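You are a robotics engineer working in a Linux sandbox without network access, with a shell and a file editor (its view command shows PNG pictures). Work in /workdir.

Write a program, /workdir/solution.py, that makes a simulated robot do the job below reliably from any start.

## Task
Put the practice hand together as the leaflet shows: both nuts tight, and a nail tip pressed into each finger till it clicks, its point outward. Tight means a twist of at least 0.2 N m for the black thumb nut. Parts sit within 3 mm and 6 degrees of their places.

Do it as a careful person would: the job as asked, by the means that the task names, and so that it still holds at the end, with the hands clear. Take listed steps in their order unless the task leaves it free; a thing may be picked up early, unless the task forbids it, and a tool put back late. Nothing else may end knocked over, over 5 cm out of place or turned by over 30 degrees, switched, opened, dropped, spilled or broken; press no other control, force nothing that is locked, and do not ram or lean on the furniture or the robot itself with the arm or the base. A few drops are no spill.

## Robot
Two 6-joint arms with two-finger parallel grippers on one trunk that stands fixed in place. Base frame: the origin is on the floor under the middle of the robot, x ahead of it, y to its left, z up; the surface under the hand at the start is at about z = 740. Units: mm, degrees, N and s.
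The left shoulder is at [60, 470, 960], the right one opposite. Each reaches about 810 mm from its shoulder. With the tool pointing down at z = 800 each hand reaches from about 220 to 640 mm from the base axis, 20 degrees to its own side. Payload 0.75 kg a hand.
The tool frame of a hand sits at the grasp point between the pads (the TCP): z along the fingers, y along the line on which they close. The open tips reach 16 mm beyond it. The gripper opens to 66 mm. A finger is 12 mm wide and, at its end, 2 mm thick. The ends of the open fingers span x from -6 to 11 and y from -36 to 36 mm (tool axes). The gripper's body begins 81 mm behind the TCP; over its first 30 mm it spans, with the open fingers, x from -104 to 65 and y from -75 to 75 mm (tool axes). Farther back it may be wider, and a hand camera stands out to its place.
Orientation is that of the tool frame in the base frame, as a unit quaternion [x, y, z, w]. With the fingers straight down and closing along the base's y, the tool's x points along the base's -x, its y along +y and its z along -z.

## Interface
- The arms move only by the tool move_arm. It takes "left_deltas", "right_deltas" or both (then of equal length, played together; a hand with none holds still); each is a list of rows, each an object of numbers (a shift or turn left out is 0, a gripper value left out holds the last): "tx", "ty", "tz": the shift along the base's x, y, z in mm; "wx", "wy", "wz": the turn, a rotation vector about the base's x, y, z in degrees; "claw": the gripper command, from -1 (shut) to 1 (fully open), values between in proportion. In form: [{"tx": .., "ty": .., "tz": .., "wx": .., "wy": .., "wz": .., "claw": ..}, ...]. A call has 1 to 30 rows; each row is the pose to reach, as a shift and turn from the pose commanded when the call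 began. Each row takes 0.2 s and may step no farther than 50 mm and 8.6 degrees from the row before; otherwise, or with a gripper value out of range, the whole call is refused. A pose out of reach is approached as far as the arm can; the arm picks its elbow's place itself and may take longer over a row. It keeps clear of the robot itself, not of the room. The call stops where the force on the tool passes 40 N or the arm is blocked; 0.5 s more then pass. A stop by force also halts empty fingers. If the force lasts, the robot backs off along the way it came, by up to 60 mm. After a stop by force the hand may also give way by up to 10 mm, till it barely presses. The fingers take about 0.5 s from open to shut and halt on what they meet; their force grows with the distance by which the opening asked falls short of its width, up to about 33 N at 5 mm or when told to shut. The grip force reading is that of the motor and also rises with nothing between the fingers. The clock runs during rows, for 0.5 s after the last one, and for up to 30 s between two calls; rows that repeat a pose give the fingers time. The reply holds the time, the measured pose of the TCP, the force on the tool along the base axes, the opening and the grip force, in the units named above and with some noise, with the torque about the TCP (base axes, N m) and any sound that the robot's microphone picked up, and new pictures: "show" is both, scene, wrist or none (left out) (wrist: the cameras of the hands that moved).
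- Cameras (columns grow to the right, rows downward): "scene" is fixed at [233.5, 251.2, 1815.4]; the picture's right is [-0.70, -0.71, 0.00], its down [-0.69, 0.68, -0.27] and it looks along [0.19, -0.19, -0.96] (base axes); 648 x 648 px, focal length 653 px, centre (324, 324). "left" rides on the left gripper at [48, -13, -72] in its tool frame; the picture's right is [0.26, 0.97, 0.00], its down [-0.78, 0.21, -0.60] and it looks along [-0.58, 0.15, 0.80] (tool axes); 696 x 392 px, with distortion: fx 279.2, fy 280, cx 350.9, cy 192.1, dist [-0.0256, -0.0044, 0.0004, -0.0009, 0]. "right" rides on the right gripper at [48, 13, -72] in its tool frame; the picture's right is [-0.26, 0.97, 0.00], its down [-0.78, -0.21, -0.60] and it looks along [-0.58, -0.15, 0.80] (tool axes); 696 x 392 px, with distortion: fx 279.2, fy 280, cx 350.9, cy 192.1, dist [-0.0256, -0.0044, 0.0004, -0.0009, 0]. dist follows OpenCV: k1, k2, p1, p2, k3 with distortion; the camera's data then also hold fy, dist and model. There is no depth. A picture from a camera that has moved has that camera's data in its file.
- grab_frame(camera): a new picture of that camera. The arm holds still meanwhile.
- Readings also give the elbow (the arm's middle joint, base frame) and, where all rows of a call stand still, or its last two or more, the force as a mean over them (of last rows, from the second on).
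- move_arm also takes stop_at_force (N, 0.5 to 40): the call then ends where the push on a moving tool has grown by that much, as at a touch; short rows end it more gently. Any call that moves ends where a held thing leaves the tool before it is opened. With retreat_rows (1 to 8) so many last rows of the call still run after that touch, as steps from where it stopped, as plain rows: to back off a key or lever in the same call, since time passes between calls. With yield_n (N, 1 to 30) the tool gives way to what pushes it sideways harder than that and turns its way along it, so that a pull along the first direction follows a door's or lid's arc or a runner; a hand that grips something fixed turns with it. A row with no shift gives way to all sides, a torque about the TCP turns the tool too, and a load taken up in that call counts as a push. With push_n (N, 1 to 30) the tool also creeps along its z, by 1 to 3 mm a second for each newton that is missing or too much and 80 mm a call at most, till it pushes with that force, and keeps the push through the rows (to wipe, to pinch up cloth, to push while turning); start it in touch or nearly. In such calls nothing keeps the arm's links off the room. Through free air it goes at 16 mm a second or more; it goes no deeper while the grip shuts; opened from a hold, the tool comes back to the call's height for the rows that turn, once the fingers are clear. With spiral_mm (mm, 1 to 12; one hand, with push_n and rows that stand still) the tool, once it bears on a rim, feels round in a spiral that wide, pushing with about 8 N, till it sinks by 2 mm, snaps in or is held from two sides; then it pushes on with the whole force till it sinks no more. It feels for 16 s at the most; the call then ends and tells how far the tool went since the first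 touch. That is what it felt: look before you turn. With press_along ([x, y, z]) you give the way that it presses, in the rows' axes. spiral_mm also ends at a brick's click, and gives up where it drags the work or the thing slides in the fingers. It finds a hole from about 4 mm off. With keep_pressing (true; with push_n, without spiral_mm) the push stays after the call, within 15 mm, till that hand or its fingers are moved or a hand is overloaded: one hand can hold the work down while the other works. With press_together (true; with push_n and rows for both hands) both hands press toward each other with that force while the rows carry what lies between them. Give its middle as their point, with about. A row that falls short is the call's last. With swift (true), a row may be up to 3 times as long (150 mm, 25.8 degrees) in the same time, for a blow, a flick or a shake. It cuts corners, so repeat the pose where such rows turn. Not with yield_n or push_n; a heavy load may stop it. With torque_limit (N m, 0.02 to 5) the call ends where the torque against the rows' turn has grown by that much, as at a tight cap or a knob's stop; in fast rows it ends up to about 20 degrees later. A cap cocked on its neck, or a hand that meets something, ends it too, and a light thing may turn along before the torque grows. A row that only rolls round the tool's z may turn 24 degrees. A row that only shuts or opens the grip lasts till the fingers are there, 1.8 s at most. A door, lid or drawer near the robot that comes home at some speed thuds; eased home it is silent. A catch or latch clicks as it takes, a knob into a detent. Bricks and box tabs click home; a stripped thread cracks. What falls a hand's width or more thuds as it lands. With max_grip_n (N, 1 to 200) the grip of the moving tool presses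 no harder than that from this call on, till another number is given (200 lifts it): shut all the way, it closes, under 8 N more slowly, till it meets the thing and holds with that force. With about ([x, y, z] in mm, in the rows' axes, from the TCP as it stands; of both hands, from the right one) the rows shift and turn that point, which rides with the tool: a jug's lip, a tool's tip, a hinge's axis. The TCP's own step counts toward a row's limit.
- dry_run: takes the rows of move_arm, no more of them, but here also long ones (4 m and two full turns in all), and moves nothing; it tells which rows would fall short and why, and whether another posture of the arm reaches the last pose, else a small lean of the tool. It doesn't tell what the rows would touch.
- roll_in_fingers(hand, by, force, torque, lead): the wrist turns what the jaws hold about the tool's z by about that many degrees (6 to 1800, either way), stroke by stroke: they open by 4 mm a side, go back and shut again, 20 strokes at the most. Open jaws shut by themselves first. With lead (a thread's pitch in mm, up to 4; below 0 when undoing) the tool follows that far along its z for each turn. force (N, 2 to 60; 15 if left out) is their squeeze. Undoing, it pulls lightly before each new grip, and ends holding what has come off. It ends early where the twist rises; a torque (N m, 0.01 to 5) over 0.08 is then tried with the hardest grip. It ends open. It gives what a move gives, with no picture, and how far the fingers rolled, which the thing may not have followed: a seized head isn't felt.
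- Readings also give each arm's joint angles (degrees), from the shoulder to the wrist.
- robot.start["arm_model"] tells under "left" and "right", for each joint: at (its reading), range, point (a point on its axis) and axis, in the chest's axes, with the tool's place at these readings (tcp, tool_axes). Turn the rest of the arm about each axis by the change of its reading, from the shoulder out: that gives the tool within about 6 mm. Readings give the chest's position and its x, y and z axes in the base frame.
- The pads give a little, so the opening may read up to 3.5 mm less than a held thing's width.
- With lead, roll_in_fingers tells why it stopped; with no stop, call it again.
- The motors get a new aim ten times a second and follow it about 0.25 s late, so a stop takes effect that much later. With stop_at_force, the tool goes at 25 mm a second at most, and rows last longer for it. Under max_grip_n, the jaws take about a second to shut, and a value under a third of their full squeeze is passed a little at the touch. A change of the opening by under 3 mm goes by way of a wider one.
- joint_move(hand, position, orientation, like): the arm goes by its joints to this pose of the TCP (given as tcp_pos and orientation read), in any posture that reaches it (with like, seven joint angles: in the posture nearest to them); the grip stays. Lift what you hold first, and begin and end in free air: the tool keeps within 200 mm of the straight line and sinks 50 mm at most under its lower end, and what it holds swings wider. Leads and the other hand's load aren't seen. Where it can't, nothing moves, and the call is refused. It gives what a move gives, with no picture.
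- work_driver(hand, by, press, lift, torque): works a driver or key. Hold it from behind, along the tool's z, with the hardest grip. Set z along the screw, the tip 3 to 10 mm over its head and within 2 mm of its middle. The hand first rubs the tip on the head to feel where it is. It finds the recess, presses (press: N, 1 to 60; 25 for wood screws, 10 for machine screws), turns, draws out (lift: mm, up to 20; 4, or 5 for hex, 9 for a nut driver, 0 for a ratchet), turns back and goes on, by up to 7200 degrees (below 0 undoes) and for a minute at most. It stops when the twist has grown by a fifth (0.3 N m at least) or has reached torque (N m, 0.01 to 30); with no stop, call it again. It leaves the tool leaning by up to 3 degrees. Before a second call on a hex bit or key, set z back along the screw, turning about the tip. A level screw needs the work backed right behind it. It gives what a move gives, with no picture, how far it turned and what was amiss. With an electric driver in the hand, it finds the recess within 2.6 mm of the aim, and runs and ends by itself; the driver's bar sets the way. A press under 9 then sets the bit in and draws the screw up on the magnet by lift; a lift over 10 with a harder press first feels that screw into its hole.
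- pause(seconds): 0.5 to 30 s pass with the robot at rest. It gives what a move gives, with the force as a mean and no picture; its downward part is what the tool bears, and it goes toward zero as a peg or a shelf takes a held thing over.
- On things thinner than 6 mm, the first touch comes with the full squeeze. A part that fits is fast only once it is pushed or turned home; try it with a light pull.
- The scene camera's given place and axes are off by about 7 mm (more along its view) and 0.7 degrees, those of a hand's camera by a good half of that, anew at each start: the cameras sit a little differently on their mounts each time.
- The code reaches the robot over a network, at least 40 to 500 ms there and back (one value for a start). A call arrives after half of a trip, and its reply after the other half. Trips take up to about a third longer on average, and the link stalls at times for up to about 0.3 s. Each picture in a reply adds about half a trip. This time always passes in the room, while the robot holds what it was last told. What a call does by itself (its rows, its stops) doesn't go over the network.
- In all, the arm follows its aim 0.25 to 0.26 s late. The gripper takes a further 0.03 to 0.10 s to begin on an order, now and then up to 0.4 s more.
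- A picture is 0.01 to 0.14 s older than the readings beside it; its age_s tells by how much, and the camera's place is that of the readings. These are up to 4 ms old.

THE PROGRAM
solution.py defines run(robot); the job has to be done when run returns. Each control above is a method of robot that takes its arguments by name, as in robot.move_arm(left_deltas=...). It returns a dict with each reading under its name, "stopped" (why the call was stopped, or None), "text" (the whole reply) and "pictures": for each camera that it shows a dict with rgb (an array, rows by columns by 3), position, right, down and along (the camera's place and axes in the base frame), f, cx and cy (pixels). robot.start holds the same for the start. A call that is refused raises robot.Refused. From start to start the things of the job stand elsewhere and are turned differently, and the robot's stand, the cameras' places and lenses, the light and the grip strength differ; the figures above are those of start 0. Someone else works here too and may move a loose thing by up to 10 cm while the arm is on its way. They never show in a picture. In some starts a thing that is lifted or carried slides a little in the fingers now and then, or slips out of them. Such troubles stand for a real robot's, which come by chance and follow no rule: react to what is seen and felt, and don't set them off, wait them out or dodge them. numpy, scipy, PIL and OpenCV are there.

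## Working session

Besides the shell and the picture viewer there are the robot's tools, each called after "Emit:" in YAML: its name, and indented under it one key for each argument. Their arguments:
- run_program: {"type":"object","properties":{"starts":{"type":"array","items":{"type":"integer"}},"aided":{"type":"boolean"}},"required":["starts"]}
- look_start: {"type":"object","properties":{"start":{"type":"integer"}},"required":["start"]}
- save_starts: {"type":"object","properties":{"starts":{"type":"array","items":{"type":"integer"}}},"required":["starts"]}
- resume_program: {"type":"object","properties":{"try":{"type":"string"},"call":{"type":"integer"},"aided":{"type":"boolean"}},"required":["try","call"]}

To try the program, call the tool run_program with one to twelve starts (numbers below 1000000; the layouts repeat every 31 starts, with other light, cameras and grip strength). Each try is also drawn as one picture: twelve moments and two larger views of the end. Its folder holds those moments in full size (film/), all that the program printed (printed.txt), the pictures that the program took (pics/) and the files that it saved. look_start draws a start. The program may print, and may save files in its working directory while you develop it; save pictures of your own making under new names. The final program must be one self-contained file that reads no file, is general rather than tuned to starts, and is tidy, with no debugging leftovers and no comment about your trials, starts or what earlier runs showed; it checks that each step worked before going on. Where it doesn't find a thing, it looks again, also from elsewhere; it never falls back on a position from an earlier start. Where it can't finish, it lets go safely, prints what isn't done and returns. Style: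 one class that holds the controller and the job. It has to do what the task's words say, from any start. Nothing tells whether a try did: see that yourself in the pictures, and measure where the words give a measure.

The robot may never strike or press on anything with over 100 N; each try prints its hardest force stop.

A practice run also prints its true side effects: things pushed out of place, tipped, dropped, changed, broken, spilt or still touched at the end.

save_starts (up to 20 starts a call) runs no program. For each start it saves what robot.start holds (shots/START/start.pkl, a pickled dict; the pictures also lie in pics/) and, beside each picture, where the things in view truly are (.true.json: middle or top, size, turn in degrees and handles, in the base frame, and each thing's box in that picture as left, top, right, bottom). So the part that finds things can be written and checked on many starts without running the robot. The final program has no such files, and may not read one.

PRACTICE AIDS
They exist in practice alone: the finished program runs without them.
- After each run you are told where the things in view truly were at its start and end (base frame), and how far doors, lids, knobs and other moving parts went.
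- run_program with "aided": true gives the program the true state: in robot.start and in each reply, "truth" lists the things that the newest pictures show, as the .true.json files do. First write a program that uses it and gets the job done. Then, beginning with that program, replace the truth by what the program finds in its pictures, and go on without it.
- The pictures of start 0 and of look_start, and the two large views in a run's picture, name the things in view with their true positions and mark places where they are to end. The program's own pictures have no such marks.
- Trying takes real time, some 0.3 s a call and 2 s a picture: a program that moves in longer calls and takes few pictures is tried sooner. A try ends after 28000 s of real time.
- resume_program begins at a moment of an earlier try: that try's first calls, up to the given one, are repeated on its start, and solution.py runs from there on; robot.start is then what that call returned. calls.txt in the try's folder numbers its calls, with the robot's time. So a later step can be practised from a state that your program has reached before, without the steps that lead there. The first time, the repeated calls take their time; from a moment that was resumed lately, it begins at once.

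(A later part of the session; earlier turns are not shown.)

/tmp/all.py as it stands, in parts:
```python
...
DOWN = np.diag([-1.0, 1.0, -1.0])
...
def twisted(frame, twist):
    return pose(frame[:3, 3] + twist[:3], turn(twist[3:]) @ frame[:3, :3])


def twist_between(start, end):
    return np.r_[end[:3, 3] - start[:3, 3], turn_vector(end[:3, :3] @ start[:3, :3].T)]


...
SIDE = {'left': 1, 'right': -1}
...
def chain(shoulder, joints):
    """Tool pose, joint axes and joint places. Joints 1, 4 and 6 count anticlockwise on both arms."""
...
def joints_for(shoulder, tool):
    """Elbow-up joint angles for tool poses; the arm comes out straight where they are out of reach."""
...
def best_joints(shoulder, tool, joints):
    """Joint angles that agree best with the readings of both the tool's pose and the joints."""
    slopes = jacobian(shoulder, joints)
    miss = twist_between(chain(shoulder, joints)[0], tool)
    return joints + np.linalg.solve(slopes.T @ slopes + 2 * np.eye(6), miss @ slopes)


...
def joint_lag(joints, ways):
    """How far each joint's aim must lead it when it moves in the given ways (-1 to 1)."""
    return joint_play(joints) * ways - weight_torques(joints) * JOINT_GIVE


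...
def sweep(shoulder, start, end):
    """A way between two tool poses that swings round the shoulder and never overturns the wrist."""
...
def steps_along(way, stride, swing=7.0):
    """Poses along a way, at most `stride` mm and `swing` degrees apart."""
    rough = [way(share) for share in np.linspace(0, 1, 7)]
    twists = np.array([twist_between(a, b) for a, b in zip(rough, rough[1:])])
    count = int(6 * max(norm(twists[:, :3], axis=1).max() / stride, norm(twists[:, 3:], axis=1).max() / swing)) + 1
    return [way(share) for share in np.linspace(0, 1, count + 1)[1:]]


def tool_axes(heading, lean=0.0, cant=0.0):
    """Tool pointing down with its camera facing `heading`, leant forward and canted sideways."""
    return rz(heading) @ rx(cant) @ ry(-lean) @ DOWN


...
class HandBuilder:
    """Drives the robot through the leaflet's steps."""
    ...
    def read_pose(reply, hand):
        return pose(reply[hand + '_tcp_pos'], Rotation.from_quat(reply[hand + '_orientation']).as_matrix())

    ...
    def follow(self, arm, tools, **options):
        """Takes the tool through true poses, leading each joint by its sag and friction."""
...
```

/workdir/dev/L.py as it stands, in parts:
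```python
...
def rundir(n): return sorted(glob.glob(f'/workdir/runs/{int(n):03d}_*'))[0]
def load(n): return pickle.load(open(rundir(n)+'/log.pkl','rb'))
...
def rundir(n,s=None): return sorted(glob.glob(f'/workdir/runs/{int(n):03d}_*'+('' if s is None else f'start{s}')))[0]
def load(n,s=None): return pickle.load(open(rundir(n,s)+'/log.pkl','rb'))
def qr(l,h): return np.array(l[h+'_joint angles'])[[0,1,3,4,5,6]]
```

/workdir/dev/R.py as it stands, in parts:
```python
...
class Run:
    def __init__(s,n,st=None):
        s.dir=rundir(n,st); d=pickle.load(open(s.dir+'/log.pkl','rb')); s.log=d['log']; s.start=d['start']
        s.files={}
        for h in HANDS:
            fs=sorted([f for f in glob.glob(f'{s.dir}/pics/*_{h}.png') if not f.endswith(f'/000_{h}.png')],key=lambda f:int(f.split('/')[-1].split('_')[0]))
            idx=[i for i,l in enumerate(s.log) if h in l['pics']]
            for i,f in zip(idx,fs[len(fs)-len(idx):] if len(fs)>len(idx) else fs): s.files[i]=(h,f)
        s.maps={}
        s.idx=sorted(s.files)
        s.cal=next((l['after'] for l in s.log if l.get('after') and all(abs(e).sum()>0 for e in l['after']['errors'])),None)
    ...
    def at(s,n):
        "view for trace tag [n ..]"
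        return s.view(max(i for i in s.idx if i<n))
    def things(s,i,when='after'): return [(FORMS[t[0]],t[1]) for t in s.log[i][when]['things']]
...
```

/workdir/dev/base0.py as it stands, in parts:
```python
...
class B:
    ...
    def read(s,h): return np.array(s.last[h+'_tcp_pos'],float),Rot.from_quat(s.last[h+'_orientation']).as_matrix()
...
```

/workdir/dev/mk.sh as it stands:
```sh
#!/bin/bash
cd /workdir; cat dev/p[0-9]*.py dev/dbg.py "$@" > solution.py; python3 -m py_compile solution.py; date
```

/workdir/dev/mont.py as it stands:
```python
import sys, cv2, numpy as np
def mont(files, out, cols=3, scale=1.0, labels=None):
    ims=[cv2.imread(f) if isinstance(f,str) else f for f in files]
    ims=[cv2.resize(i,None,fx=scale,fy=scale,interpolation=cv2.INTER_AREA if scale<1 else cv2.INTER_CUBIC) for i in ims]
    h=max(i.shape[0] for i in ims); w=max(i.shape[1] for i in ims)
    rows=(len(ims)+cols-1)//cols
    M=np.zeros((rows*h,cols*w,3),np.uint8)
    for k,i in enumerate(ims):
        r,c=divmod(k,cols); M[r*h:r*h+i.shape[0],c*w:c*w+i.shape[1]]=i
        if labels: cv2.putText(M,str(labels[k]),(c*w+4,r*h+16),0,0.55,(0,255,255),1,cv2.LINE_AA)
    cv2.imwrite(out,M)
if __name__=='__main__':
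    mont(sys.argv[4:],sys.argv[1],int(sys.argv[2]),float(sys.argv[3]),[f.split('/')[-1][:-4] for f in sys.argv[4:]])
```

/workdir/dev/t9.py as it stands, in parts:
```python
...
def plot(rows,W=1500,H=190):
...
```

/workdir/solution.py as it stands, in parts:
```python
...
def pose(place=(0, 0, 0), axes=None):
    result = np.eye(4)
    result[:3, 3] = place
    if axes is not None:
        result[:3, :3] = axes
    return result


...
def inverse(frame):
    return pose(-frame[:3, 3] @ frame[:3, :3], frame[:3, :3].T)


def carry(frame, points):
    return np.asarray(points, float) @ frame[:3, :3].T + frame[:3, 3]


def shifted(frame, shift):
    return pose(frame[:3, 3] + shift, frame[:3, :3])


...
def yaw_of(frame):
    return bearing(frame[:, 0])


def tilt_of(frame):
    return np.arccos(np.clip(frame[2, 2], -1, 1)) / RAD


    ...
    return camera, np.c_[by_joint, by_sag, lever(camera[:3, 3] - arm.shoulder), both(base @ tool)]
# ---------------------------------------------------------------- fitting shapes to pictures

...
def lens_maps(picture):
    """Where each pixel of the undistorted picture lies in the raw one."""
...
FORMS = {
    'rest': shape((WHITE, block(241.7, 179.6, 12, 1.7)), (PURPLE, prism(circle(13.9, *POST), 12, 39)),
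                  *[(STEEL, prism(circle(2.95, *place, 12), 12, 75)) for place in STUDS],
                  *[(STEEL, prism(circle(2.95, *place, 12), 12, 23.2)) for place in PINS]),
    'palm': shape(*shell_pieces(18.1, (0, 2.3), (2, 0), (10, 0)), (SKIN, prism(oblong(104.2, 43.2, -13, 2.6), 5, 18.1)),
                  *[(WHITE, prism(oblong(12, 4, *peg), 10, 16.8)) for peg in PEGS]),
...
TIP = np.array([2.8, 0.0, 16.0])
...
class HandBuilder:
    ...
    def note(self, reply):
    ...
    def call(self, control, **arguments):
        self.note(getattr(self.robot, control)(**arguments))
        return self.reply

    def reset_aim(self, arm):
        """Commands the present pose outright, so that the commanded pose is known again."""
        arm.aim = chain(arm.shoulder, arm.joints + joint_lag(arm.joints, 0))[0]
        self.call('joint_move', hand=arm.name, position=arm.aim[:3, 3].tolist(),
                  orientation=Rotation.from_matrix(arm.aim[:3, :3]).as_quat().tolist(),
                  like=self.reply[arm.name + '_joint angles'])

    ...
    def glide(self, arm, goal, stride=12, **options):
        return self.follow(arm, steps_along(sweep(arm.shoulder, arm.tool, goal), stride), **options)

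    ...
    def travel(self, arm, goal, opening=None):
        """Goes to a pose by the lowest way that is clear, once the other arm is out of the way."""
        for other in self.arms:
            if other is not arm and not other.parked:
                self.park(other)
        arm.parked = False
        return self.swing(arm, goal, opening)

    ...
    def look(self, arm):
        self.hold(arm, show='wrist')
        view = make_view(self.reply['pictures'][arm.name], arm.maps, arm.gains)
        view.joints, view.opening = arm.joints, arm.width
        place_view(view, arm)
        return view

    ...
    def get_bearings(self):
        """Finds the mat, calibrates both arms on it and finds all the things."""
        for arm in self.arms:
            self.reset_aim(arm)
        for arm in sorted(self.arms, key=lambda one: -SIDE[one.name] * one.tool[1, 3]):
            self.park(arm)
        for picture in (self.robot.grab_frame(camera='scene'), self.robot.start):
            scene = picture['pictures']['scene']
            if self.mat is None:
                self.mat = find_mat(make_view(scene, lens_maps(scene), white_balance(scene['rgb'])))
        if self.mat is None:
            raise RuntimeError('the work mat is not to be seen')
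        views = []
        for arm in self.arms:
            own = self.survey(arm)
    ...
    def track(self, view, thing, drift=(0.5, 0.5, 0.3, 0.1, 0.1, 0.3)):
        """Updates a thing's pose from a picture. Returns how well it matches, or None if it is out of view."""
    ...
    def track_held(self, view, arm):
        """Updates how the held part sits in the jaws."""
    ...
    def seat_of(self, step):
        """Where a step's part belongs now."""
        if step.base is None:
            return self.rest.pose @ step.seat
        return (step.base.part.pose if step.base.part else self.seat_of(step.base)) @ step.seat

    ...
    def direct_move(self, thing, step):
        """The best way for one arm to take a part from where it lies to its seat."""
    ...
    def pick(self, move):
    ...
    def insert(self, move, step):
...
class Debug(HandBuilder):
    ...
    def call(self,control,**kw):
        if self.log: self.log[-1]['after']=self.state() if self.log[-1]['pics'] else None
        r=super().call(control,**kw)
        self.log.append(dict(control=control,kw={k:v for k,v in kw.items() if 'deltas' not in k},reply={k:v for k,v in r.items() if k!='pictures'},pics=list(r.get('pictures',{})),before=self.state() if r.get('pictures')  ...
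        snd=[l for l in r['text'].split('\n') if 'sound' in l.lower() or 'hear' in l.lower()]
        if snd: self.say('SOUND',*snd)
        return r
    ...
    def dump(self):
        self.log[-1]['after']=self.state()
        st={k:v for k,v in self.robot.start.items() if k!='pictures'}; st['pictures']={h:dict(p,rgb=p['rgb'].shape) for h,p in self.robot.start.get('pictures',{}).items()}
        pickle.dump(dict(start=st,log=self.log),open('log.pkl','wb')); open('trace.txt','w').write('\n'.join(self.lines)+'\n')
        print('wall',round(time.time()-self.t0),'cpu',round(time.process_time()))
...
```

```bash
cd /workdir && cat > dev/dbg.py <<'E'


import pickle, time, io, zlib, base64
np.set_printoptions(precision=2,suppress=True,linewidth=250)
RESUME=None
class Proxy:
    def __init__(s,robot,b): s.robot=robot; s.b=b; s.start=robot.start; s.Refused=robot.Refused
    def __getattr__(s,name):
        def f(**kw):
            b=s.b; b.snap()
            r=getattr(s.robot,name)(**kw)
            b.log.append(dict(control=name,kw={k:(v[-1:]+[len(v)] if 'deltas' in k else v) for k,v in kw.items()},reply={k:v for k,v in r.items() if k!='pictures'},pics=list(r.get('pictures',{})),before=b.state() if r.get('pictures') else None,aims=[getattr(a,'aim',None) for a in b.arms]))
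            extra=[l for l in r['text'].split('\n') if not l.startswith(('left_','right_','chest','time_s','left joints','right joints','stopped','truth','picture')) and l.strip()]
            if extra and name!='grab_frame': b.say('  TEXT',*extra)
            return r
        return f
class Pk(pickle.Pickler):
    def persistent_id(s,o):
        if isinstance(o,Record):
            for k,v in FORMS.items():
                if o is v: return k
class Upk(pickle.Unpickler):
    def persistent_load(s,k): return FORMS[k]
class Debug(HandBuilder):
    def __init__(self,robot):
        self.log=[]; self.lines=[]; self.t0=time.time(); self.first=0
        if RESUME:
            self.first,self.st,blob=pickle.loads(zlib.decompress(base64.b85decode(RESUME)))
            self.__dict__.update(Upk(io.BytesIO(blob)).load()); self.robot=Proxy(robot,self)
            for a in self.arms:
                p=self.st['pictures'][a.name]; a.maps=lens_maps(dict(p,rgb=np.zeros(p['rgb'],np.uint8)))
            self.note(robot.start)
        else:
            self.st={k:v for k,v in robot.start.items() if k!='pictures'}; self.st['pictures']={h:dict(p,rgb=p['rgb'].shape) for h,p in robot.start['pictures'].items()}
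            super().__init__(Proxy(robot,self))
    def say(self,*a):
        self.lines.append(f"[{self.first+len(self.log)} {self.reply['time_s']:.0f}] "+' '.join(' '.join(str(x).split()).replace('[ ','[').replace(' ]',']') for x in a))
    def where(self,T): return np.r_[T[:3,3],yaw_of(T),tilt_of(T)].round(1)
    def snap(self):
        if not self.log: return
        if self.log[-1]['pics']: self.log[-1]['after']=self.state()
        maps=[a.maps for a in self.arms]
        for a in self.arms: a.maps=None
        f=io.BytesIO(); Pk(f).dump({k:v for k,v in self.__dict__.items() if k not in('robot','log','lines','t0','first','st','reply','views')})
        for a,m in zip(self.arms,maps): a.maps=m
        self.log[-1]['blob']=f.getvalue()
    def state(self):
        return dict(mat=self.mat,errors=[a.errors.copy() for a in self.arms],gains=[a.gains.copy() for a in self.arms],mounts=[a.mount for a in self.arms],
            things=[(t.kind,t.pose.copy(),t.spread.copy(),t.step and t.step.name,[a.name for a in self.arms if a.held is t]) for t in self.things])
    def dump(self):
        self.snap()
        if self.log: self.log[-1]['after']=self.state()
        pickle.dump(dict(start=self.st,log=self.log,first=self.first),open('log.pkl','wb')); open('trace.txt','w').write('\n'.join(self.lines)+'\n')
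        print('wall',round(time.time()-self.t0),'cpu',round(time.process_time()))
def guarded(robot,f):
    b=Debug(robot)
    try: f(b)
    except Exception:
        import traceback; print(traceback.format_exc()[-600:]); b.lines.append(traceback.format_exc())
    b.dump()
E
cat > dev/res.py <<'E'
# usage: res.py RUN START CALL  -> appends the saved state to solution.py
import sys,pickle,zlib,base64
sys.path.insert(0,'/workdir/dev')
from L import rundir
d=pickle.load(open(rundir(sys.argv[1],sys.argv[2])+'/log.pkl','rb')); n=int(sys.argv[3])
blob=d['log'][n-d['first']-1]['blob']
open('/workdir/solution.py','a').write('\nRESUME=%r\n'%base64.b85encode(zlib.compress(pickle.dumps((n,d['start'],blob)))))
E
python3 - <<'E'
import re
p='/workdir/dev/R.py'; s=open(p).read()
s=s.replace("s.start=d['start']","s.start=d['start']; s.first=d.get('first',0)")
s=s.replace("if i<n))","if i<n-s.first))")
s=s.replace("idx=[i for i,l in enumerate(s.log) if h in l['pics']]","idx=[i for i,l in enumerate(s.log) if h in l['pics']]")
open(p,'w').write(s)
E
cat > dev/e10.py <<'E'
def go(self):
    self.get_bearings()
    step=self.steps[0]
    move = min((self.direct_move(thing, step) for thing in self.things if thing.kind == step.kind and not thing.step), key=lambda move: move.cost, default=Record(cost=99))
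    arm,thing=move.arm,move.thing
    self.say('  ', move.arm.name, carry(move.grip, TIP), round(180 - tilt_of(move.grip)))
    self.pick(move)
    def tool_at(height,d=(0,0)): return shifted(self.seat_of(step) @ move.turn, np.r_[d,height]) @ inverse(thing.local)
    def offset(): return thing.pose[:3,3]-self.seat_of(step)[:3,3]
    self.travel(arm, tool_at(step.entry + 14))
    for d in ((2,0),(0,2),(-2,-1),(1,-3),(1,1)):
        view = self.look(arm); self.track_held(view, arm); self.track(view, self.rest)
        self.glide(arm,tool_at(step.entry+2.5,d),4)
        self.say('above',offset(),arm.force)
        r=self.call('move_arm',**{arm.name+'_deltas':[{'tx':0}]*3},push_n=5,spiral_mm=4,press_along=[0,0,-1])
        self.say('spiral',r['stopped'],offset(),arm.force,arm.width)
        self.call('pause',seconds=1); self.say('after',offset(),arm.force,arm.width)
        self.call('move_arm',**{arm.name+'_deltas':[{'tz':k*(step.entry+14-offset()[2])/10} for k in range(1,11)]})
        self.say('up',offset(),arm.force,arm.width)
        self.reset_aim(arm)
        self.glide(arm,tool_at(step.entry+14),4)
def run(robot): guarded(robot,go)
E
dev/mk.sh dev/e10.py
```

```text
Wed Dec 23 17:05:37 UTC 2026
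```

Emit:
run_program:
  starts: [85,54]

```text
start 85: the program ran to its end; ended at 254 s after 95 calls; force stops 0; side effects: hand riser is still touched; picture: runs/015_start85/film.png
truly, at the start (base frame, mm): hand rest middle [423.0, 22.0, 784.0], turned 3.0 degrees; round riser middle [626.0, 259.0, 749.0], turned 120.0 degrees; round riser middle [420.0, 321.0, 755.0], turned -6.0 degrees; finger bolster middle [359.0, 213.0, 760.0], turned 164.0 degrees; palm shell middle [517.0, 205.0, 755.0], turned -90.0 degrees; practice thumb middle [572.0, -443.0, 749.0], turned 1.0 degrees; medium practice finger middle [591.0, -57.0, 755.0], turned 168.0 degrees; long practice finger middle [499.0, -368.0, 755.0], turned -29.0 degrees; medium practice finger middle [522.0, -234.0, 755.0], turned -90.0 degrees; short practice finger middle [297.0, -182.0, 752.0], turned 168.0 degrees; domed hand shell middle [603.0, 361.0, 753.0], turned -93.0 degrees; black thumb nut middle [601.0, -154.0, 752.0], turned 77.0 degrees; black thumb nut middle [299.0, 39.0, 747.0], turned 2.0 degrees; red nail tip middle [408.0, -130.0, 757.0], turned -90.0 degrees; red nail tip middle [408.0, -180.0, 757.0], turned -90.0 degrees; red nail tip middle [408.0, -230.0, 757.0], turned -90.0 degrees
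truly, at the end (base frame, mm): hand rest middle [423.0, 22.0, 784.0], turned 3.0 degrees; round riser middle [626.0, 259.0, 749.0], turned 120.0 degrees; round riser middle [428.0, 116.0, 845.0], turned -19.0 degrees; finger bolster middle [359.0, 213.0, 760.0], turned 164.0 degrees; palm shell middle [517.0, 205.0, 755.0], turned -90.0 degrees; practice thumb middle [572.0, -443.0, 749.0], turned 1.0 degrees; medium practice finger middle [591.0, -57.0, 755.0], turned 168.0 degrees; long practice finger middle [500.0, -368.0, 755.0], turned -28.0 degrees; medium practice finger middle [522.0, -234.0, 755.0], turned -90.0 degrees; short practice finger middle [297.0, -181.0, 749.0], turned 173.0 degrees; domed hand shell middle [603.0, 361.0, 753.0], turned -93.0 degrees; black thumb nut middle [601.0, -154.0, 752.0], turned 77.0 degrees; black thumb nut middle [299.0, 39.0, 747.0], turned 2.0 degrees; red nail tip middle [408.0, -130.0, 757.0], turned -90.0 degrees; red nail tip middle [408.0, -180.0, 757.0], turned -90.0 degrees; red nail tip middle [408.0, -230.0, 757.0], turned -90.0 degrees
wall 213 cpu 20

start 54: the program ran to its end; ended at 243 s after 94 calls; force stops 0; side effects: hand riser is still touched; picture: runs/015_start54/film.png
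truly, at the start (base frame, mm): hand rest middle [423.0, 22.0, 784.0], turned 3.0 degrees; round riser middle [626.0, 259.0, 749.0], turned 121.0 degrees; round riser middle [420.0, 321.0, 755.0], turned -6.0 degrees; finger bolster middle [359.0, 213.0, 760.0], turned 164.0 degrees; palm shell middle [517.0, 205.0, 755.0], turned -90.0 degrees; practice thumb middle [573.0, -443.0, 749.0], turned 1.0 degrees; medium practice finger middle [591.0, -57.0, 755.0], turned 168.0 degrees; long practice finger middle [500.0, -368.0, 755.0], turned -29.0 degrees; medium practice finger middle [522.0, -234.0, 755.0], turned -90.0 degrees; short practice finger middle [297.0, -182.0, 752.0], turned 168.0 degrees; domed hand shell middle [603.0, 361.0, 753.0], turned -93.0 degrees; black thumb nut middle [601.0, -154.0, 752.0], turned 77.0 degrees; black thumb nut middle [299.0, 39.0, 747.0], turned 2.0 degrees; red nail tip middle [408.0, -130.0, 757.0], turned -90.0 degrees; red nail tip middle [408.0, -180.0, 757.0], turned -90.0 degrees; red nail tip middle [408.0, -230.0, 757.0], turned -90.0 degrees
truly, at the end (base frame, mm): hand rest middle [422.0, 23.0, 784.0], turned 3.0 degrees; round riser middle [427.0, 116.0, 844.0], turned 70.0 degrees; round riser middle [420.0, 321.0, 755.0], turned -6.0 degrees; finger bolster middle [359.0, 213.0, 760.0], turned 164.0 degrees; palm shell middle [517.0, 205.0, 755.0], turned -90.0 degrees; practice thumb middle [573.0, -443.0, 749.0], turned 1.0 degrees; medium practice finger middle [591.0, -57.0, 755.0], turned 168.0 degrees; long practice finger middle [500.0, -368.0, 755.0], turned -28.0 degrees; medium practice finger middle [522.0, -234.0, 755.0], turned -90.0 degrees; short practice finger middle [297.0, -181.0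, 749.0], turned 173.0 degrees; domed hand shell middle [603.0, 361.0, 753.0], turned -93.0 degrees; black thumb nut middle [601.0, -154.0, 752.0], turned 77.0 degrees; black thumb nut middle [299.0, 39.0, 747.0], turned 2.0 degrees; red nail tip middle [408.0, -130.0, 757.0], turned -90.0 degrees; red nail tip middle [408.0, -180.0, 757.0], turned -90.0 degrees; red nail tip middle [408.0, -230.0, 757.0], turned -90.0 degrees
wall 216 cpu 20
```

```bash
cd /workdir && for s in 85 54; do grep -v found runs/015_start$s/trace.txt | cut -c1-260 | tail -n +3; done
```

```text
[46 105]  left [0. 0. 8.] 0
[49 132] track riser 0.77 167 [0.26 -0. 0.34 -0. -0.08 -0.62] [0.22 0.14 0.39 0.4 0.4 2.58]
[52 136] track riser 0.75 222 [0.08 0.02 -0.09 -0.03 0.04 -0.47] [0.22 0.12 0.26 0.37 0.37 1.87]
[56 140] settle [3.4 3.35 1.9 3.9] [-0.42 0.29 -1.02 0.33 -0.2 0.22]
[57 141] closed 25.0 30.7 [-0.29 -0.61 -1.31 0.1 -0.19 0.04]
[59 144] track riser 0.75 159 [-0.27 -0.06 -0.09 -0.3 0.14 -0.12] [0.26 0.27 0.32 0.83 0.51 1.34]
[61 149] track riser 0.96 156 [0.14 -0.03 -0.36 0. 0.1 -0.05] [0.17 0.13 0.28 0.51 0.45 1.34]
[61 149] track rest 0.97 124 [0.01 0.07 0.18 -0.01 0.04 0.] [0.08 0.1 0.16 0.11 0.11 0.08]
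[62 150] above [0.02 0.61 64.55] [-3.4 4.1 0.3]
[63 150] TEXT the left tool went since the first touch: [-1.0, 0.8, -16.6]
[63 156] spiral stopped in row 3 (left hand): it sank and bears again, or is held from two sides; the commanded pose is now the measured one [0.58 -0.13 46.53] [-4.1 4. 0.2] 25.0
[64 158] after [0.69 -0.23 46.63] [-2.9 2.7 -1.6] 25.0
[65 161] up [-1.56 1.78 65.99] [0.2 -1. -4.1] 25.0
[68 164] track riser 0.95 158 [0.02 -0.03 -0.14 -0.03 0.08 -0.12] [0.18 0.13 0.27 0.5 0.46 1.34]
[68 164] track rest 0.98 123 [0.41 0.03 0.08 0. 0. -0.03] [0.08 0.1 0.16 0.11 0.11 0.08]
[69 166] above [1.04 2.1 66.26] [0.4 -0.4 2.4]
[70 166] TEXT the left tool went since the first touch: [-1.8, -2.5, -63.5]
[70 181] spiral stopped in row 3 (left hand): it sank and bears again, or is held from two sides; the commanded pose is now the measured one [-0.16 -0.7 -0.28] [-1.3 1.5 3.4] 25.0
[71 183] after [0.06 -0.75 -0.19] [-0.9 0.1 0.9] 25.0
[72 186] up [-2.59 1.93 64.47] [0.2 -0.5 -4.4] 25.0
[75 189] track riser 0.92 158 [0. -0.04 -0.08 -0.02 0.07 -0.08] [0.18 0.13 0.3 0.5 0.47 1.35]
[75 189] track rest 0.99 128 [-0.59 0.35 -0.12 -0. 0.02 0.13] [0.08 0.1 0.16 0.11 0.11 0.07]
[76 191] above [-1.51 -0.49 64.83] [0.9 0. 1.7]
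[77 191] TEXT the left tool went since the first touch: [1.0, 0.5, -63.4]
[77 197] spiral stopped in row 3 (left hand): it sank and bears again, or is held from two sides; the commanded pose is now the measured one [-0.16 -0.5 -0.38] [-0.7 1.7 2.] 25.0
[78 199] after [-0.04 -0.49 -0.29] [-0.8 0.1 -0.4] 25.0
[79 202] up [-2.09 0.78 65.16] [-0.1 -0.7 -2.9] 25.0
[82 205] track riser 0.87 158 [0.02 0. 0.01 0. -0.04 -0.09] [0.22 0.13 0.3 0.53 0.57 1.36]
[82 205] track rest 0.97 125 [0.04 -0.11 0.14 0.01 0.01 -0.01] [0.09 0.11 0.17 0.12 0.11 0.08]
[83 207] above [0.11 -3.54 63.76] [-4.6 6.4 -0.2]
[84 207] TEXT the left tool went since the first touch: [-0.5, 5.1, -17.0]
[84 221] spiral stopped in row 3 (left hand): it sank and bears again, or is held from two sides; the commanded pose is now the measured one [1.41 -1.06 45.89] [-1.3 1.4 1.9] 25.0
[85 223] after [1.44 -1.02 45.88] [-1.5 0.3 0.3] 25.0
[86 226] up [-2.59 2.38 66.48] [0.7 0.2 -3.4] 25.0
[89 229] track riser 0.9 156 [-0.01 0.03 0.09 0. 0.01 -0.12] [0.2 0.14 0.3 0.52 0.51 1.36]
[89 229] track rest 0.97 128 [0.36 0.26 -0.25 0.03 -0.02 0.04] [0.08 0.1 0.17 0.11 0.11 0.07]
[90 231] above [0.83 0.93 64.74] [0.4 -1. 1.9]
[91 231] TEXT the left tool went since the first touch: [-2.2, -1.4, -63.4]
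[91 246] spiral stopped in row 3 (left hand): it sank and bears again, or is held from two sides; the commanded pose is now the measured one [-0.22 -0.75 0.06] [0.2 0. 2.2] 25.0
[92 248] after [-0.07 -0.65 0.15] [0.3 -0.2 1.] 25.0
[93 251] up [-3.05 1.01 65.03] [-0.3 -0.4 -3.6] 25.0
[46 98]  left [0. 0. 8.] 18
[49 125] track riser 0.95 164 [1. 0.74 -0.18 0.01 0.1 -0.05] [0.32 0.13 0.37 0.35 0.34 2.9]
[52 129] track riser 0.98 212 [0.05 0.04 -0.08 0.04 0.03 0.22] [0.24 0.09 0.21 0.28 0.26 2.12]
[55 132] settle [5.24 5.36 1.08 0.95] [-0.31 -0.28 0.37 0.2 -0.2 0.19]
[56 133] closed 25.1 33.2 [-0.4 0.05 -0.04 0.22 -0.28 0.15]
[58 135] track riser 0.95 141 [0.13 0.09 0.33 0.1 1.87 0.] [0.26 0.15 0.22 0.54 0.39 1.39]
[60 139] track riser 0.99 142 [0.02 -0.07 0.05 -0.33 -0.28 0.16] [0.23 0.17 0.19 0.42 0.37 1.35]
[60 139] track rest 0.99 159 [1.01 -0.14 0.04 0.04 -0.04 0.02] [0.09 0.12 0.15 0.07 0.1 0.07]
[61 141] above [3.55 -1.42 66.65] [-4.4 4. 1.6]
[62 141] TEXT the left tool went since the first touch: [9.6, 1.4, -63.8]
[62 159] spiral stopped in row 3 (left hand): it sank and bears again, or is held from two sides; the commanded pose is now the measured one [16.86 -2.89 0.02] [-0.6 0.7 2.1] 25.1
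[63 161] after [16.8 -2.89 0.13] [-0.4 1.4 0.1] 25.1
[64 163] up [14.02 0.51 65.23] [0.3 -0.9 -3.9] 25.1
[67 167] track riser 1.0 142 [-0.26 0.16 0.02 0.88 1.58 0.09] [0.22 0.17 0.19 0.42 0.36 1.36]
[67 167] track rest 0.98 171 [-0.95 0.93 -0.14 -0.01 -0.03 0.38] [0.09 0.12 0.16 0.07 0.1 0.07]
[68 168] above [-0.21 0.53 66.98] [4.9 -3.7 -1.6]
[69 168] TEXT the left tool went since the first touch: [-0.2, -0.2, -16.6]
[69 173] spiral stopped in row 3 (left hand): it sank and bears again, or is held from two sides; the commanded pose is now the measured one [1.17 -1.08 46.52] [-0.8 0.7 3.4] 25.1
[70 175] after [1.15 -1.03 46.62] [0. -0.8 1.3] 25.1
[71 178] up [-2.1 1.05 68.2] [0.3 -2. -3.3] 25.1
[74 181] track riser 0.99 143 [-0.13 0.11 0. 0.61 0.75 0.01] [0.24 0.17 0.19 0.41 0.36 1.37]
[74 181] track rest 0.98 176 [0.06 -0.12 0.24 -0.01 -0.02 -0.02] [0.09 0.12 0.16 0.07 0.1 0.06]
[75 182] above [-1.55 -1.66 65.83] [1. -0.5 1.2]
[76 182] TEXT the left tool went since the first touch: [9.0, 4.5, 0.0]
[76 195] spiral None [8.66 1.16 63.46] [-4.1 4.8 7.8] 25.1
[77 196] after [8.81 0.86 63.47] [-3.4 5.2 7.1] 25.1
[78 199] up [5.31 3.06 63.42] [-0.2 2. -0.4] 25.1
[81 202] track riser 0.99 143 [-0.08 0.07 0.06 0.14 0.1 -0.04] [0.24 0.17 0.18 0.42 0.36 1.36]
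[81 202] track rest 0.99 168 [-0.16 0.29 -0.21 0.07 -0.01 -0.02] [0.09 0.12 0.15 0.07 0.09 0.07]
[82 204] above [-0.81 -1.8 63.49] [-1.5 1.9 1.4]
[83 204] TEXT the left tool went since the first touch: [8.7, 5.5, -0.1]
[83 216] spiral None [9.33 1.95 63.7] [-5. 5. 8.1] 25.1
[84 218] after [9.55 1.83 63.68] [-4.3 4.8 7.8] 25.1
[85 220] up [6.31 4.28 63.75] [-0.6 -0.2 -0.5] 25.1
[88 224] track riser 0.99 143 [-0.03 0.04 0.03 0.08 0.05 -0.01] [0.23 0.17 0.18 0.42 0.36 1.36]
[88 224] track rest 0.99 171 [0.11 -0.15 0.11 -0. 0.01 -0.] [0.09 0.12 0.15 0.07 0.09 0.07]
[89 225] above [1.91 0.98 65.47] [0.5 -1.1 1.9]
[90 225] TEXT the left tool went since the first touch: [-2.8, 0.0, -63.7]
[90 236] spiral stopped in row 3 (left hand): it sank and bears again, or is held from two sides; the commanded pose is now the measured one [0.46 -0.07 -0.] [-2. 2.1 1.5] 25.1
[91 238] after [0.35 -0.18 0.09] [-0.7 0.5 -0.1] 25.1
[92 241] up [-3.49 2.16 66.51] [0.2 0.1 -3.2] 25.1
```

```bash
cd /workdir
python3 dev/t9.py; cat dev/e8.py; cat dev/t7.py
```

```text
def run(robot):
    b=HandBuilder(robot); b.say=print; log=[]
    L,R=b.arms
    for a in b.arms: b.reset_aim(a)
    def go(a,T,**kw): return b.follow(a,steps_along(sweep(a.shoulder,a.tool,T),35)+[T],**kw)
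    go(L,pose([330,500,900],tool_axes(30,-10))); T0=pose([420,-100,870],tool_axes(20,0))
    a=R; sh=a.shoulder; rng=np.random.default_rng(1)
    def mv(tw,rows=1,**kw):
        b.call('move_arm',right_deltas=[dict(zip(('tx','ty','tz','wx','wy','wz'),map(float,tw)))]*rows,**kw); a.aim=twisted(a.aim,tw)
    def test(name,steps,**kw):
        go(a,shifted(T0,[0,0,10])); go(a,T0); rec=[]
        for s in steps:
            mv(np.array(s,float),**kw); rec.append(dict(s=s,aim=a.aim,reply={k:v for k,v in b.reply.items() if k.startswith('right')}))
        log.append((name,rec))
    e=np.eye(6)
    test('yaw .1',[e[5]*3]+[e[5]*.1]*30)
    test('yaw rnd',[e[5]*3]+[e[5]*x for x in rng.uniform(.3,3,30)])
    test('wy .1',[e[4]*3]+[e[4]*.1]*30)
    test('x .2',[e[0]*15]+[e[0]*.2]*30)
    test('yaw .1+z',[e[5]*3]+[e[5]*.1-e[2]*2]*24)
    pickle.dump((sh,log),open('log.pkl','wb'))
from V import *
sh,log=load(12)
def orth(M): U,_,V=np.linalg.svd(M); return U@V
def Qz(x,q): return np.round(x/q)*q
for name,rec in log:
    if 'yaw' not in name: continue
    Q=np.array([qr(r['reply'],'right') for r in rec]); A=np.array([joints_for(sh,r['aim']) for r in rec])
    yaw=np.array([yaw_of(r['aim'][:3,:3]@DOWN) for r in rec]); act=A[:,0]-Q[:,5]; e=act-yaw
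    print(name,e.std()); print(yaw); print(act)
    res=[]
    for off in np.arange(-1,1,0.02):
        y=(yaw+off)*RAD
        for q in np.r_[np.arange(0.002,0.0205,0.001),1/256,1/128,1/127,RAD/2]:
            for nm,p in (('ang',Qz(y,q)),('quat',2*np.arctan2(Qz(np.sin(y/2),q),Qz(np.cos(y/2),q))),('mat',np.arctan2(Qz(np.sin(y),q),Qz(np.cos(y),q))),('quat45',2*np.arctan2(Qz(np.sin(y/2+np.pi/4),q),Qz(np.cos(y/2+np.pi/4),q))),('quat.7',2*np.arctan2(Qz(np.sin(y/2)*.70711,q),Qz(np.cos(y/2)*.70711,q)))):
                res.append((round((act-p/RAD).std(),3),nm,round(q,4),round(off,2)))
    print(str(sorted(res)[:5]).replace('np.float64',''))
    res=[]
    for n in (1,2,4,5,10):
      for al in np.arange(0.1,1.01,0.05):
        for th in np.arange(0.3,0.8,0.02):
            f=c=yaw[0]-3; p=[]; last=f
            for y in yaw:
                for k in range(int(n*3.5)):
                    f+=al*(last+(y-last)*min(1,(k+1)/n)-f)
                    if abs(f-c)>th: c=f
                p.append(c); last=y
            res.append((round((act-p).std(),3),n,round(al,2),round(th,2)))
    print(str(sorted(res)[:5]).replace('np.float64',''))
```

View /workdir/v/a.png

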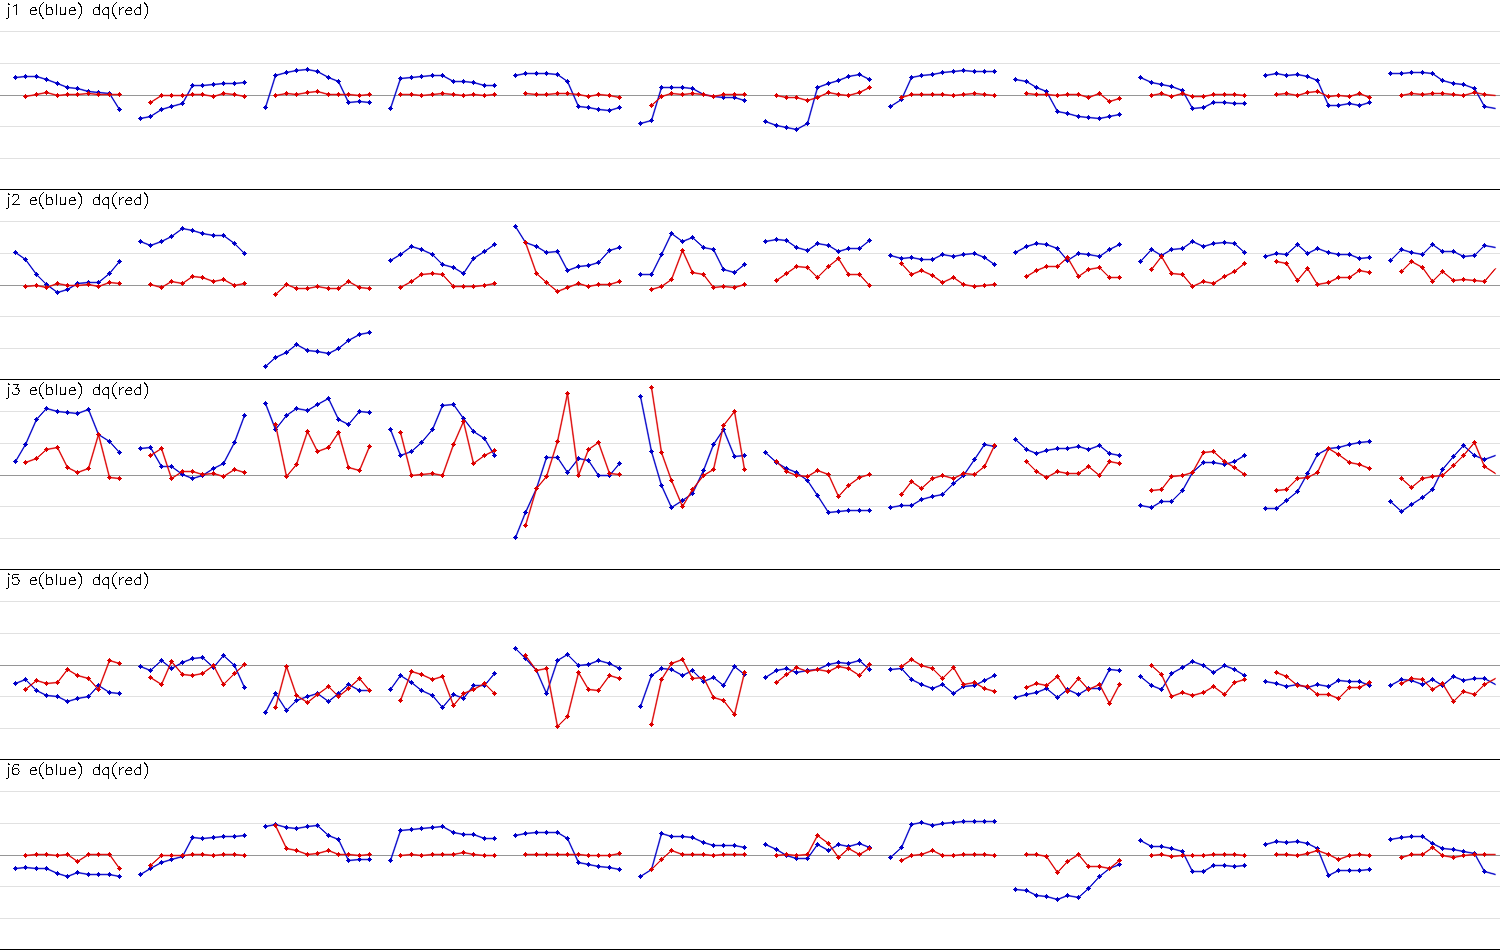

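```bash
cd /workdir && cat > dev/t10.py <<'E'
from V import *
np.set_printoptions(linewidth=220)
sh,log=load(12)
for name,rec in log:
    Q=np.array([qr(r['reply'],'right') for r in rec]); A=np.array([joints_for(sh,r['aim']) for r in rec])
    Qb=np.array([best_joints(sh,HandBuilder.read_pose(r['reply'],'right'),q) for r,q in zip(rec,Q)])
    print(name)
    for j in ([5] if name=='yaw .1' else [0,1,2,4] if name in('wy .1','x .2') else [4,5] if '+z' in name else []):
        print(' a%d'%(j+1),' '.join('%4d'%x for x in np.round(100*(A[:,j]-A[0,j]))))
        print(' q%d'%(j+1),' '.join('%4d'%x for x in np.round(100*(Qb[:,j]-A[0,j]+joint_lag(Q[0],0)[j]))))
    if name=='yaw rnd':
        print(' '.join('%4d'%x for x in np.round(100*np.diff(A[:,5])))); print(' '.join('%4d'%x for x in np.round(100*(Qb-A)[1:,5])))
E
python3 dev/t10.py
```

```text
yaw .1
 a6    0  -10  -20  -30  -40  -50  -61  -71  -81  -91 -101 -111 -121 -131 -141 -151 -162 -172 -182 -192 -202 -212 -222 -232 -242 -252 -262 -273 -283 -293 -303
 q6   64   44   44    5   -2   -2   -5  -44  -43  -42  -46  -46  -46  -94 -102 -102 -102 -154 -154 -154 -154 -153 -153 -156 -206 -205 -206 -205 -205 -263 -263
yaw rnd
-170 -289  -70 -289 -115 -146 -256 -142 -180  -38 -236 -177 -120 -245 -113 -154  -67 -140  -86 -102 -235 -107 -162 -297 -292 -227 -178 -106  -74 -294
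  47   56   55   65   71   54   61   24   33   14   36   43   30   41   41   56   22   43   27   40   65   42   53   40   66   41   51   44   27   54
wy .1
 a1    0   -3   -5   -8  -11  -14  -16  -19  -22  -24  -27  -30  -32  -35  -38  -40  -43  -46  -48  -51  -54  -56  -59  -62  -64  -67  -69  -72  -75  -77  -80
 q1   46   31   32   31   29   13   12    8    8    6    2    1    1    0   -1    0  -20  -21  -22  -22  -24  -24  -27  -28  -29  -30  -31  -34  -37  -38  -39
 a2    0    5   11   16   22   27   33   38   44   49   55   61   66   72   77   83   89   94  100  106  111  117  123  128  134  140  146  151  157  163  169
 q2  -98  -85  -68  -69  -47  -43  -43  -45  -44  -40  -10   -7   -6   -6   -2   -1   22   24   30   30   33   31   75   74   76   79   80  103  105  126  126
 a3    0  -10  -19  -29  -38  -48  -57  -67  -77  -86  -96 -106 -115 -125 -135 -145 -154 -164 -174 -184 -194 -203 -213 -223 -233 -243 -253 -263 -273 -283 -292
 q3  103   87   48   47   27   18   16   14   12    6  -56  -61  -63  -65  -72  -71  -98 -102 -106 -108 -117 -119 -195 -197 -198 -204 -203 -222 -227 -272 -273
 a5    0   11   23   34   45   57   68   79   91  102  114  125  137  148  159  171  182  194  205  217  228  240  251  263  274  286  297  309  321  332  344
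 q5  -40  -27   -5   -5   43   54   52   53   52   55  130  133  131  131  136  135  180  184  184  181  193  193  282  281  280  282  283  326  330  354  354
x .2
 a1    0   -2   -3   -5   -6   -8   -9  -11  -12  -14  -15  -17  -18  -20  -21  -23  -24  -26  -28  -29  -31  -32  -34  -35  -37  -38  -40  -41  -43  -44  -46
 q1   16   11    9    9    8    8    7    7    6    6    5    3    1    2    0    0   -1   -3   -1   -2   -3   -4   -8   -8  -10  -11  -12  -12  -14  -15  -16
 a2    0    3    6    9   13   16   19   22   25   28   32   35   38   41   44   48   51   54   57   60   64   67   70   73   76   80   83   86   89   93   96
 q2  -77  -59  -57  -54  -54  -49  -46  -32  -28  -25  -25  -21  -20  -18  -17  -15  -15  -11   -7   -6   -5   -4   23   23   24   26   26   28   29   29   35
 a3    0   -6  -11  -17  -23  -29  -34  -40  -46  -52  -57  -63  -69  -75  -81  -86  -92  -98 -104 -110 -116 -122 -127 -133 -139 -145 -151 -157 -163 -169 -175
 q3   73   34   33   27   28   23   19  -10  -14  -20  -22  -27  -30  -35  -37  -42  -42  -48  -57  -58  -60  -65  -94  -95  -97 -104 -103 -106 -111 -112 -116
 a5    0    3    5    8   10   13   15   18   21   23   26   28   31   34   36   39   42   44   47   49   52   55   57   60   63   65   68   71   73   76   79
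 q5   -6   15   14   16   13   15   18   39   36   38   40   36   37   45   43   47   43   53   53   53   51   52   65   65   63   65   66   67   68   67   73
yaw .1+z
 a5    0  -30  -59  -89 -118 -147 -176 -205 -234 -262 -291 -319 -347 -376 -404 -431 -459 -487 -514 -542 -569 -596 -623 -650 -677
 q5   28  -23  -41  -64  -76 -136 -162 -190 -225 -243 -245 -274 -305 -323 -374 -422 -432 -437 -468 -529 -545 -577 -607 -674 -672
 a6    0  -10  -20  -30  -40  -50  -60  -70  -80  -90 -100 -110 -120 -130 -141 -151 -161 -171 -181 -191 -201 -211 -221 -231 -241
 q6   56   30   29   30  -22  -23  -23  -30  -30  -85  -86  -92  -92  -92  -91  -91 -133 -154 -154 -155 -154 -154 -154 -220 -220
```

```bash
cd /workdir && cat > dev/e11.py <<'E'
def go(b):
    L,R=b.arms; out=[]
    for a in b.arms: b.reset_aim(a)
    def mv(a,T,st=35,**kw): return b.follow(a,steps_along(sweep(a.shoulder,a.tool,T),st)+[T],**kw)
    mv(L,pose([330,500,900],tool_axes(30,-10)))
    a=R; sh=a.shoulder; rng=np.random.default_rng(1); T0=pose([420,-100,870],tool_axes(20,0))
    def jm(q):
        a.aim=chain(sh,q)[0]; like=q.copy(); like[[0,3,5]]*=-SIDE[a.name]
        b.call('joint_move',hand=a.name,position=a.aim[:3,3].tolist(),orientation=Rotation.from_matrix(a.aim[:3,:3]).as_quat().tolist(),like=np.insert(like,2,0).tolist())
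    def test(name,steps):
        mv(a,shifted(T0,[0,0,10])); mv(a,T0); rec=[]; q=a.joints+joint_lag(a.joints,0)
        for s in [np.zeros(6)]+steps:
            q=q+s; jm(q); rec.append((q,a.joints,b.reply['time_s']))
        out.append((name,rec))
    e=np.eye(6)
    test('j6',[e[5]*.1]*16)
    test('j5',[e[4]*.06]*14+[e[4]*-.06]*10)
    test('j5 rnd',[e[4]*x for x in rng.uniform(-.7,.7,16)])
    test('j4',[e[3]*.06]*10+[e[3]*-.06]*10)
    test('j2',[e[1]*.1]*20)
    test('j3',[e[2]*.1]*16)
    pickle.dump(out,open('out.pkl','wb'))
def run(robot): guarded(robot,go)
E
dev/mk.sh dev/e11.py; cat > dev/t11.py <<'E'
from V import *
out=pickle.load(open(rundir(sys.argv[1])+'/out.pkl','rb'))
for name,rec in out:
    A,Q,T=map(np.array,zip(*rec)); print(name,np.diff(T).mean())
    j=int(name[1])-1; lag=joint_lag(Q[0],0)
    print(' a%d'%(j+1),' '.join('%4d'%x for x in np.round(100*(A[:,j]-A[0,j]))))
    for k in sorted({j,1,2,4}): print(' q%d'%(k+1),' '.join('%4d'%x for x in np.round(100*(Q[:,k]-A[0,k]+lag[k]))))
E
```

```text
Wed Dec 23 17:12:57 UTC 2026
```

Emit:
run_program:
  starts: [0]

```text
start 0: the program ran to its end; ended at 129 s after 133 calls; force stops 0; side effects: none; picture: runs/016_start0/film.png
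truly, at the start (base frame, mm): hand rest middle [461.0, 25.0, 784.0], turned -90.0 degrees; round riser middle [294.0, 133.0, 749.0], turned -126.0 degrees; round riser middle [286.0, -86.0, 749.0], turned 83.0 degrees; finger bolster middle [320.0, 371.0, 760.0], turned 64.0 degrees; palm shell middle [517.0, 205.0, 755.0], turned -90.0 degrees; practice thumb middle [553.0, -327.0, 755.0], turned -65.0 degrees; medium practice finger middle [578.0, -139.0, 755.0], turned 74.0 degrees; long practice finger middle [333.0, -429.0, 749.0], turned 116.0 degrees; medium practice finger middle [498.0, -90.0, 755.0], turned 93.0 degrees; short practice finger middle [583.0, -422.0, 749.0], turned -153.0 degrees; domed hand shell middle [547.0, 370.0, 753.0], turned -133.0 degrees; black thumb nut middle [616.0, -236.0, 747.0], turned 127.0 degrees; black thumb nut middle [561.0, -264.0, 752.0], turned 22.0 degrees; red nail tip middle [408.0, -130.0, 757.0], turned -90.0 degrees; red nail tip middle [408.0, -180.0, 757.0], turned -90.0 degrees; red nail tip middle [408.0, -230.0, 757.0], turned -90.0 degrees
truly, at the end (base frame, mm): hand rest middle [461.0, 25.0, 784.0], turned -90.0 degrees; round riser middle [294.0, 133.0, 749.0], turned -126.0 degrees; round riser middle [286.0, -86.0, 749.0], turned 83.0 degrees; finger bolster middle [320.0, 371.0, 760.0], turned 64.0 degrees; palm shell middle [517.0, 205.0, 755.0], turned -90.0 degrees; practice thumb middle [553.0, -327.0, 755.0], turned -65.0 degrees; medium practice finger middle [578.0, -139.0, 755.0], turned 74.0 degrees; long practice finger middle [333.0, -429.0, 749.0], turned 116.0 degrees; medium practice finger middle [498.0, -90.0, 755.0], turned 93.0 degrees; short practice finger middle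 [583.0, -422.0, 749.0], turned -153.0 degrees; domed hand shell middle [547.0, 370.0, 753.0], turned -133.0 degrees; black thumb nut middle [616.0, -236.0, 747.0], turned 127.0 degrees; black thumb nut middle [561.0, -264.0, 752.0], turned 22.0 degrees; red nail tip middle [408.0, -130.0, 757.0], turned -90.0 degrees; red nail tip middle [408.0, -180.0, 757.0], turned -90.0 degrees; red nail tip middle [408.0, -230.0, 757.0], turned -90.0 degrees
wall 59 cpu 1
```

```bash
cd /workdir && python3 dev/t11.py 16; head -5 runs/016*/trace.txt
```

```text
j6 0.90625
 a6    0   10   20   30   40   50   60   70   80   90  100  110  120  130  140  150  160
 q2    1    1    1    3    0    1    0    0    1    0   -1   -1    0    2    0   -3   -2
 q3    2    0   -1   -5   -5   -6   -7   -7   -7   -8   -7   -8   -8  -10   -4    2    2
 q5   32   31   31   32   15   13   14   14   13   14   22   22  -29  -31  -34  -38  -38
 q6    1    1    2    2    8   12   19   19   19   19   30   30  100  104  111  111  111
j5 0.9166666666666665
 a5    0    6   12   18   24   30   36   42   48   54   60   66   72   78   84   78   72   66   60   54   48   42   36   30   24
 q2    2    5    5    6    3    4    4    3    2    0   -3   -3   -3   -4   -3   -4   -4   -5   -5   -8   -6   -4   -5   -6   -6
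 q3    0   -1   -1   -3    0    0    1    1    2    7    3    4    4   13   11   11   11   16   16   19   15   10   10   10    9
 q5   12   21   21   20   17   17   27   28   29   26   37   37   37   30   46   46   46   49   49   51   56   60   70   51   51
j5 rnd 0.9124999999999996
 a5    0    2   65   15   78   51   41   87   74   81   15   50   55   32   72   44   38
 q2    3    2    3    2   -1    0    2    2    2    2    0   -2   -4   -4   -3   -5   -4
 q3    2    2    0    2    0   -2   -6   -6   -6   -7   -3   -2    2    3    2    3    4
 q5   20   21   27   40   90   69   72   82   82   83   43   23   19   29   97   79   39
j4 0.925
 a4    0    6   12   18   24   30   36   42   48   54   60   54   48   42   36   30   24   18   12    6    0
 q2    4    4    3    3    2    2    1    1    2    2    2    0    0    0    0   -1   -1   -1   -2   -2   -2
 q3   -1   -2   -1   -1   -1   -2   -2   -1   -3   -3   -3   -2   -2   -2   -2   -2   -2   -2    1    2    2
 q4   -1    1   -1   -1   -1    0    0   39   39   39   39   39   39   39   39   39   39   39   37   37   37
 q5   17   18   17   17   18   17   18  -19   -4   -4   -4   -3   -3   -3   -3   -3   -3   -3  -11  -10  -10
j2 0.9200000000000003
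 a2    0   10   20   30   40   50   60   70   80   90  100  110  120  130  140  150  160  170  180  190  200
 q2    4    3    2    1    4    5    5    6    7   36   37   45   48   60   75   85  114  115  123  124  125
 q3   -1   -1    0    1    0   -2    0    0    3    3    4    3    4    4    3    2    1    4    1    1    3
 q5   19   11    1  -23    8   10   -8   -7  -24   23    4   -5  -35    3    1  -17   22   25   12   -5  -27
j3 0.9062499999999991
 a3    0   10   20   30   40   50   60   70   80   90  100  110  120  130  140  150  160
 q2    4    4    5    4    1    0    0   -3   -2   -4   -2   -2   -2   -5   -5   -6   -6
 q3    2    0    0    3   24   26   28   40   80   90   88   86   88  105  108  111  144
 q5   20   17    7    2  -26   17   18    1  -31  -40   20    6    7  -22    3    2  -17
```

```bash
cd /workdir && cat > dev/e12.py <<'E'
def go(b):
    L,R=b.arms; out=[]
    for a in b.arms: b.reset_aim(a)
    def go_(a,T,st=35,**kw): return b.follow(a,steps_along(sweep(a.shoulder,a.tool,T),st)+[T],**kw)
    def mv(tws,rows=1):
        b.call('move_arm',**{a.name+'_deltas':[dict(zip(('tx','ty','tz','wx','wy','wz'),map(float,tw)))]*rows for a,tw in zip(b.arms,tws)})
        for a,tw in zip(b.arms,tws): a.aim=twisted(a.aim,tw)
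    def test(name,steps):
        for a in b.arms:
            T0=pose([500,a.shoulder[1],880],DOWN); go_(a,T0)
        mv([twist_between(a.aim,pose([500,a.shoulder[1],880],DOWN)) for a in b.arms]); rec=[]
        for s in steps:
            mv([s,s]); rec.append([(joints_for(a.shoulder,a.aim),a.joints) for a in b.arms])
        out.append((name,np.array(rec)))
    e=np.eye(6)
    test('yaw',[e[5]*3]+[e[5]*.05]*70)
    test('y',[e[1]*10]+[e[1]*.2]*35)
    test('wy',[e[4]*3]+[e[4]*.05]*70)
    test('x',[e[0]*15]+[e[0]*.2]*35)
    test('z',[e[2]*-20]+[e[2]*-.2]*35)
    pickle.dump(out,open('out.pkl','wb'))
def run(robot): guarded(robot,go)
E
dev/mk.sh dev/e12.py; cat > dev/t12.py <<'E'
from t9 import *
rows=[]
for s in (0,31):
  out=pickle.load(open(rundir(17,s)+'/out.pkl','rb'))
  for k in (0,1):
    E=np.vstack([np.vstack([r[:,k,1]-r[:,k,0]+joint_lag(r[0,k,1],0),np.full((2,6),np.nan)]) for n,r in out])
    rows.append(([E[:,5],E[:,0],E[:,3]],(-1,1),f'{s} {k} q-a j6 blue j1 red j4 green'))
    rows.append(([E[:,4],E[:,1],E[:,2]],(-1.2,1.2),f'{s} {k} j5 blue j2 red j3 green'))
plot(rows[::2]+rows[1::2],1600,150)
E
```

```text
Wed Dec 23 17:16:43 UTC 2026
```

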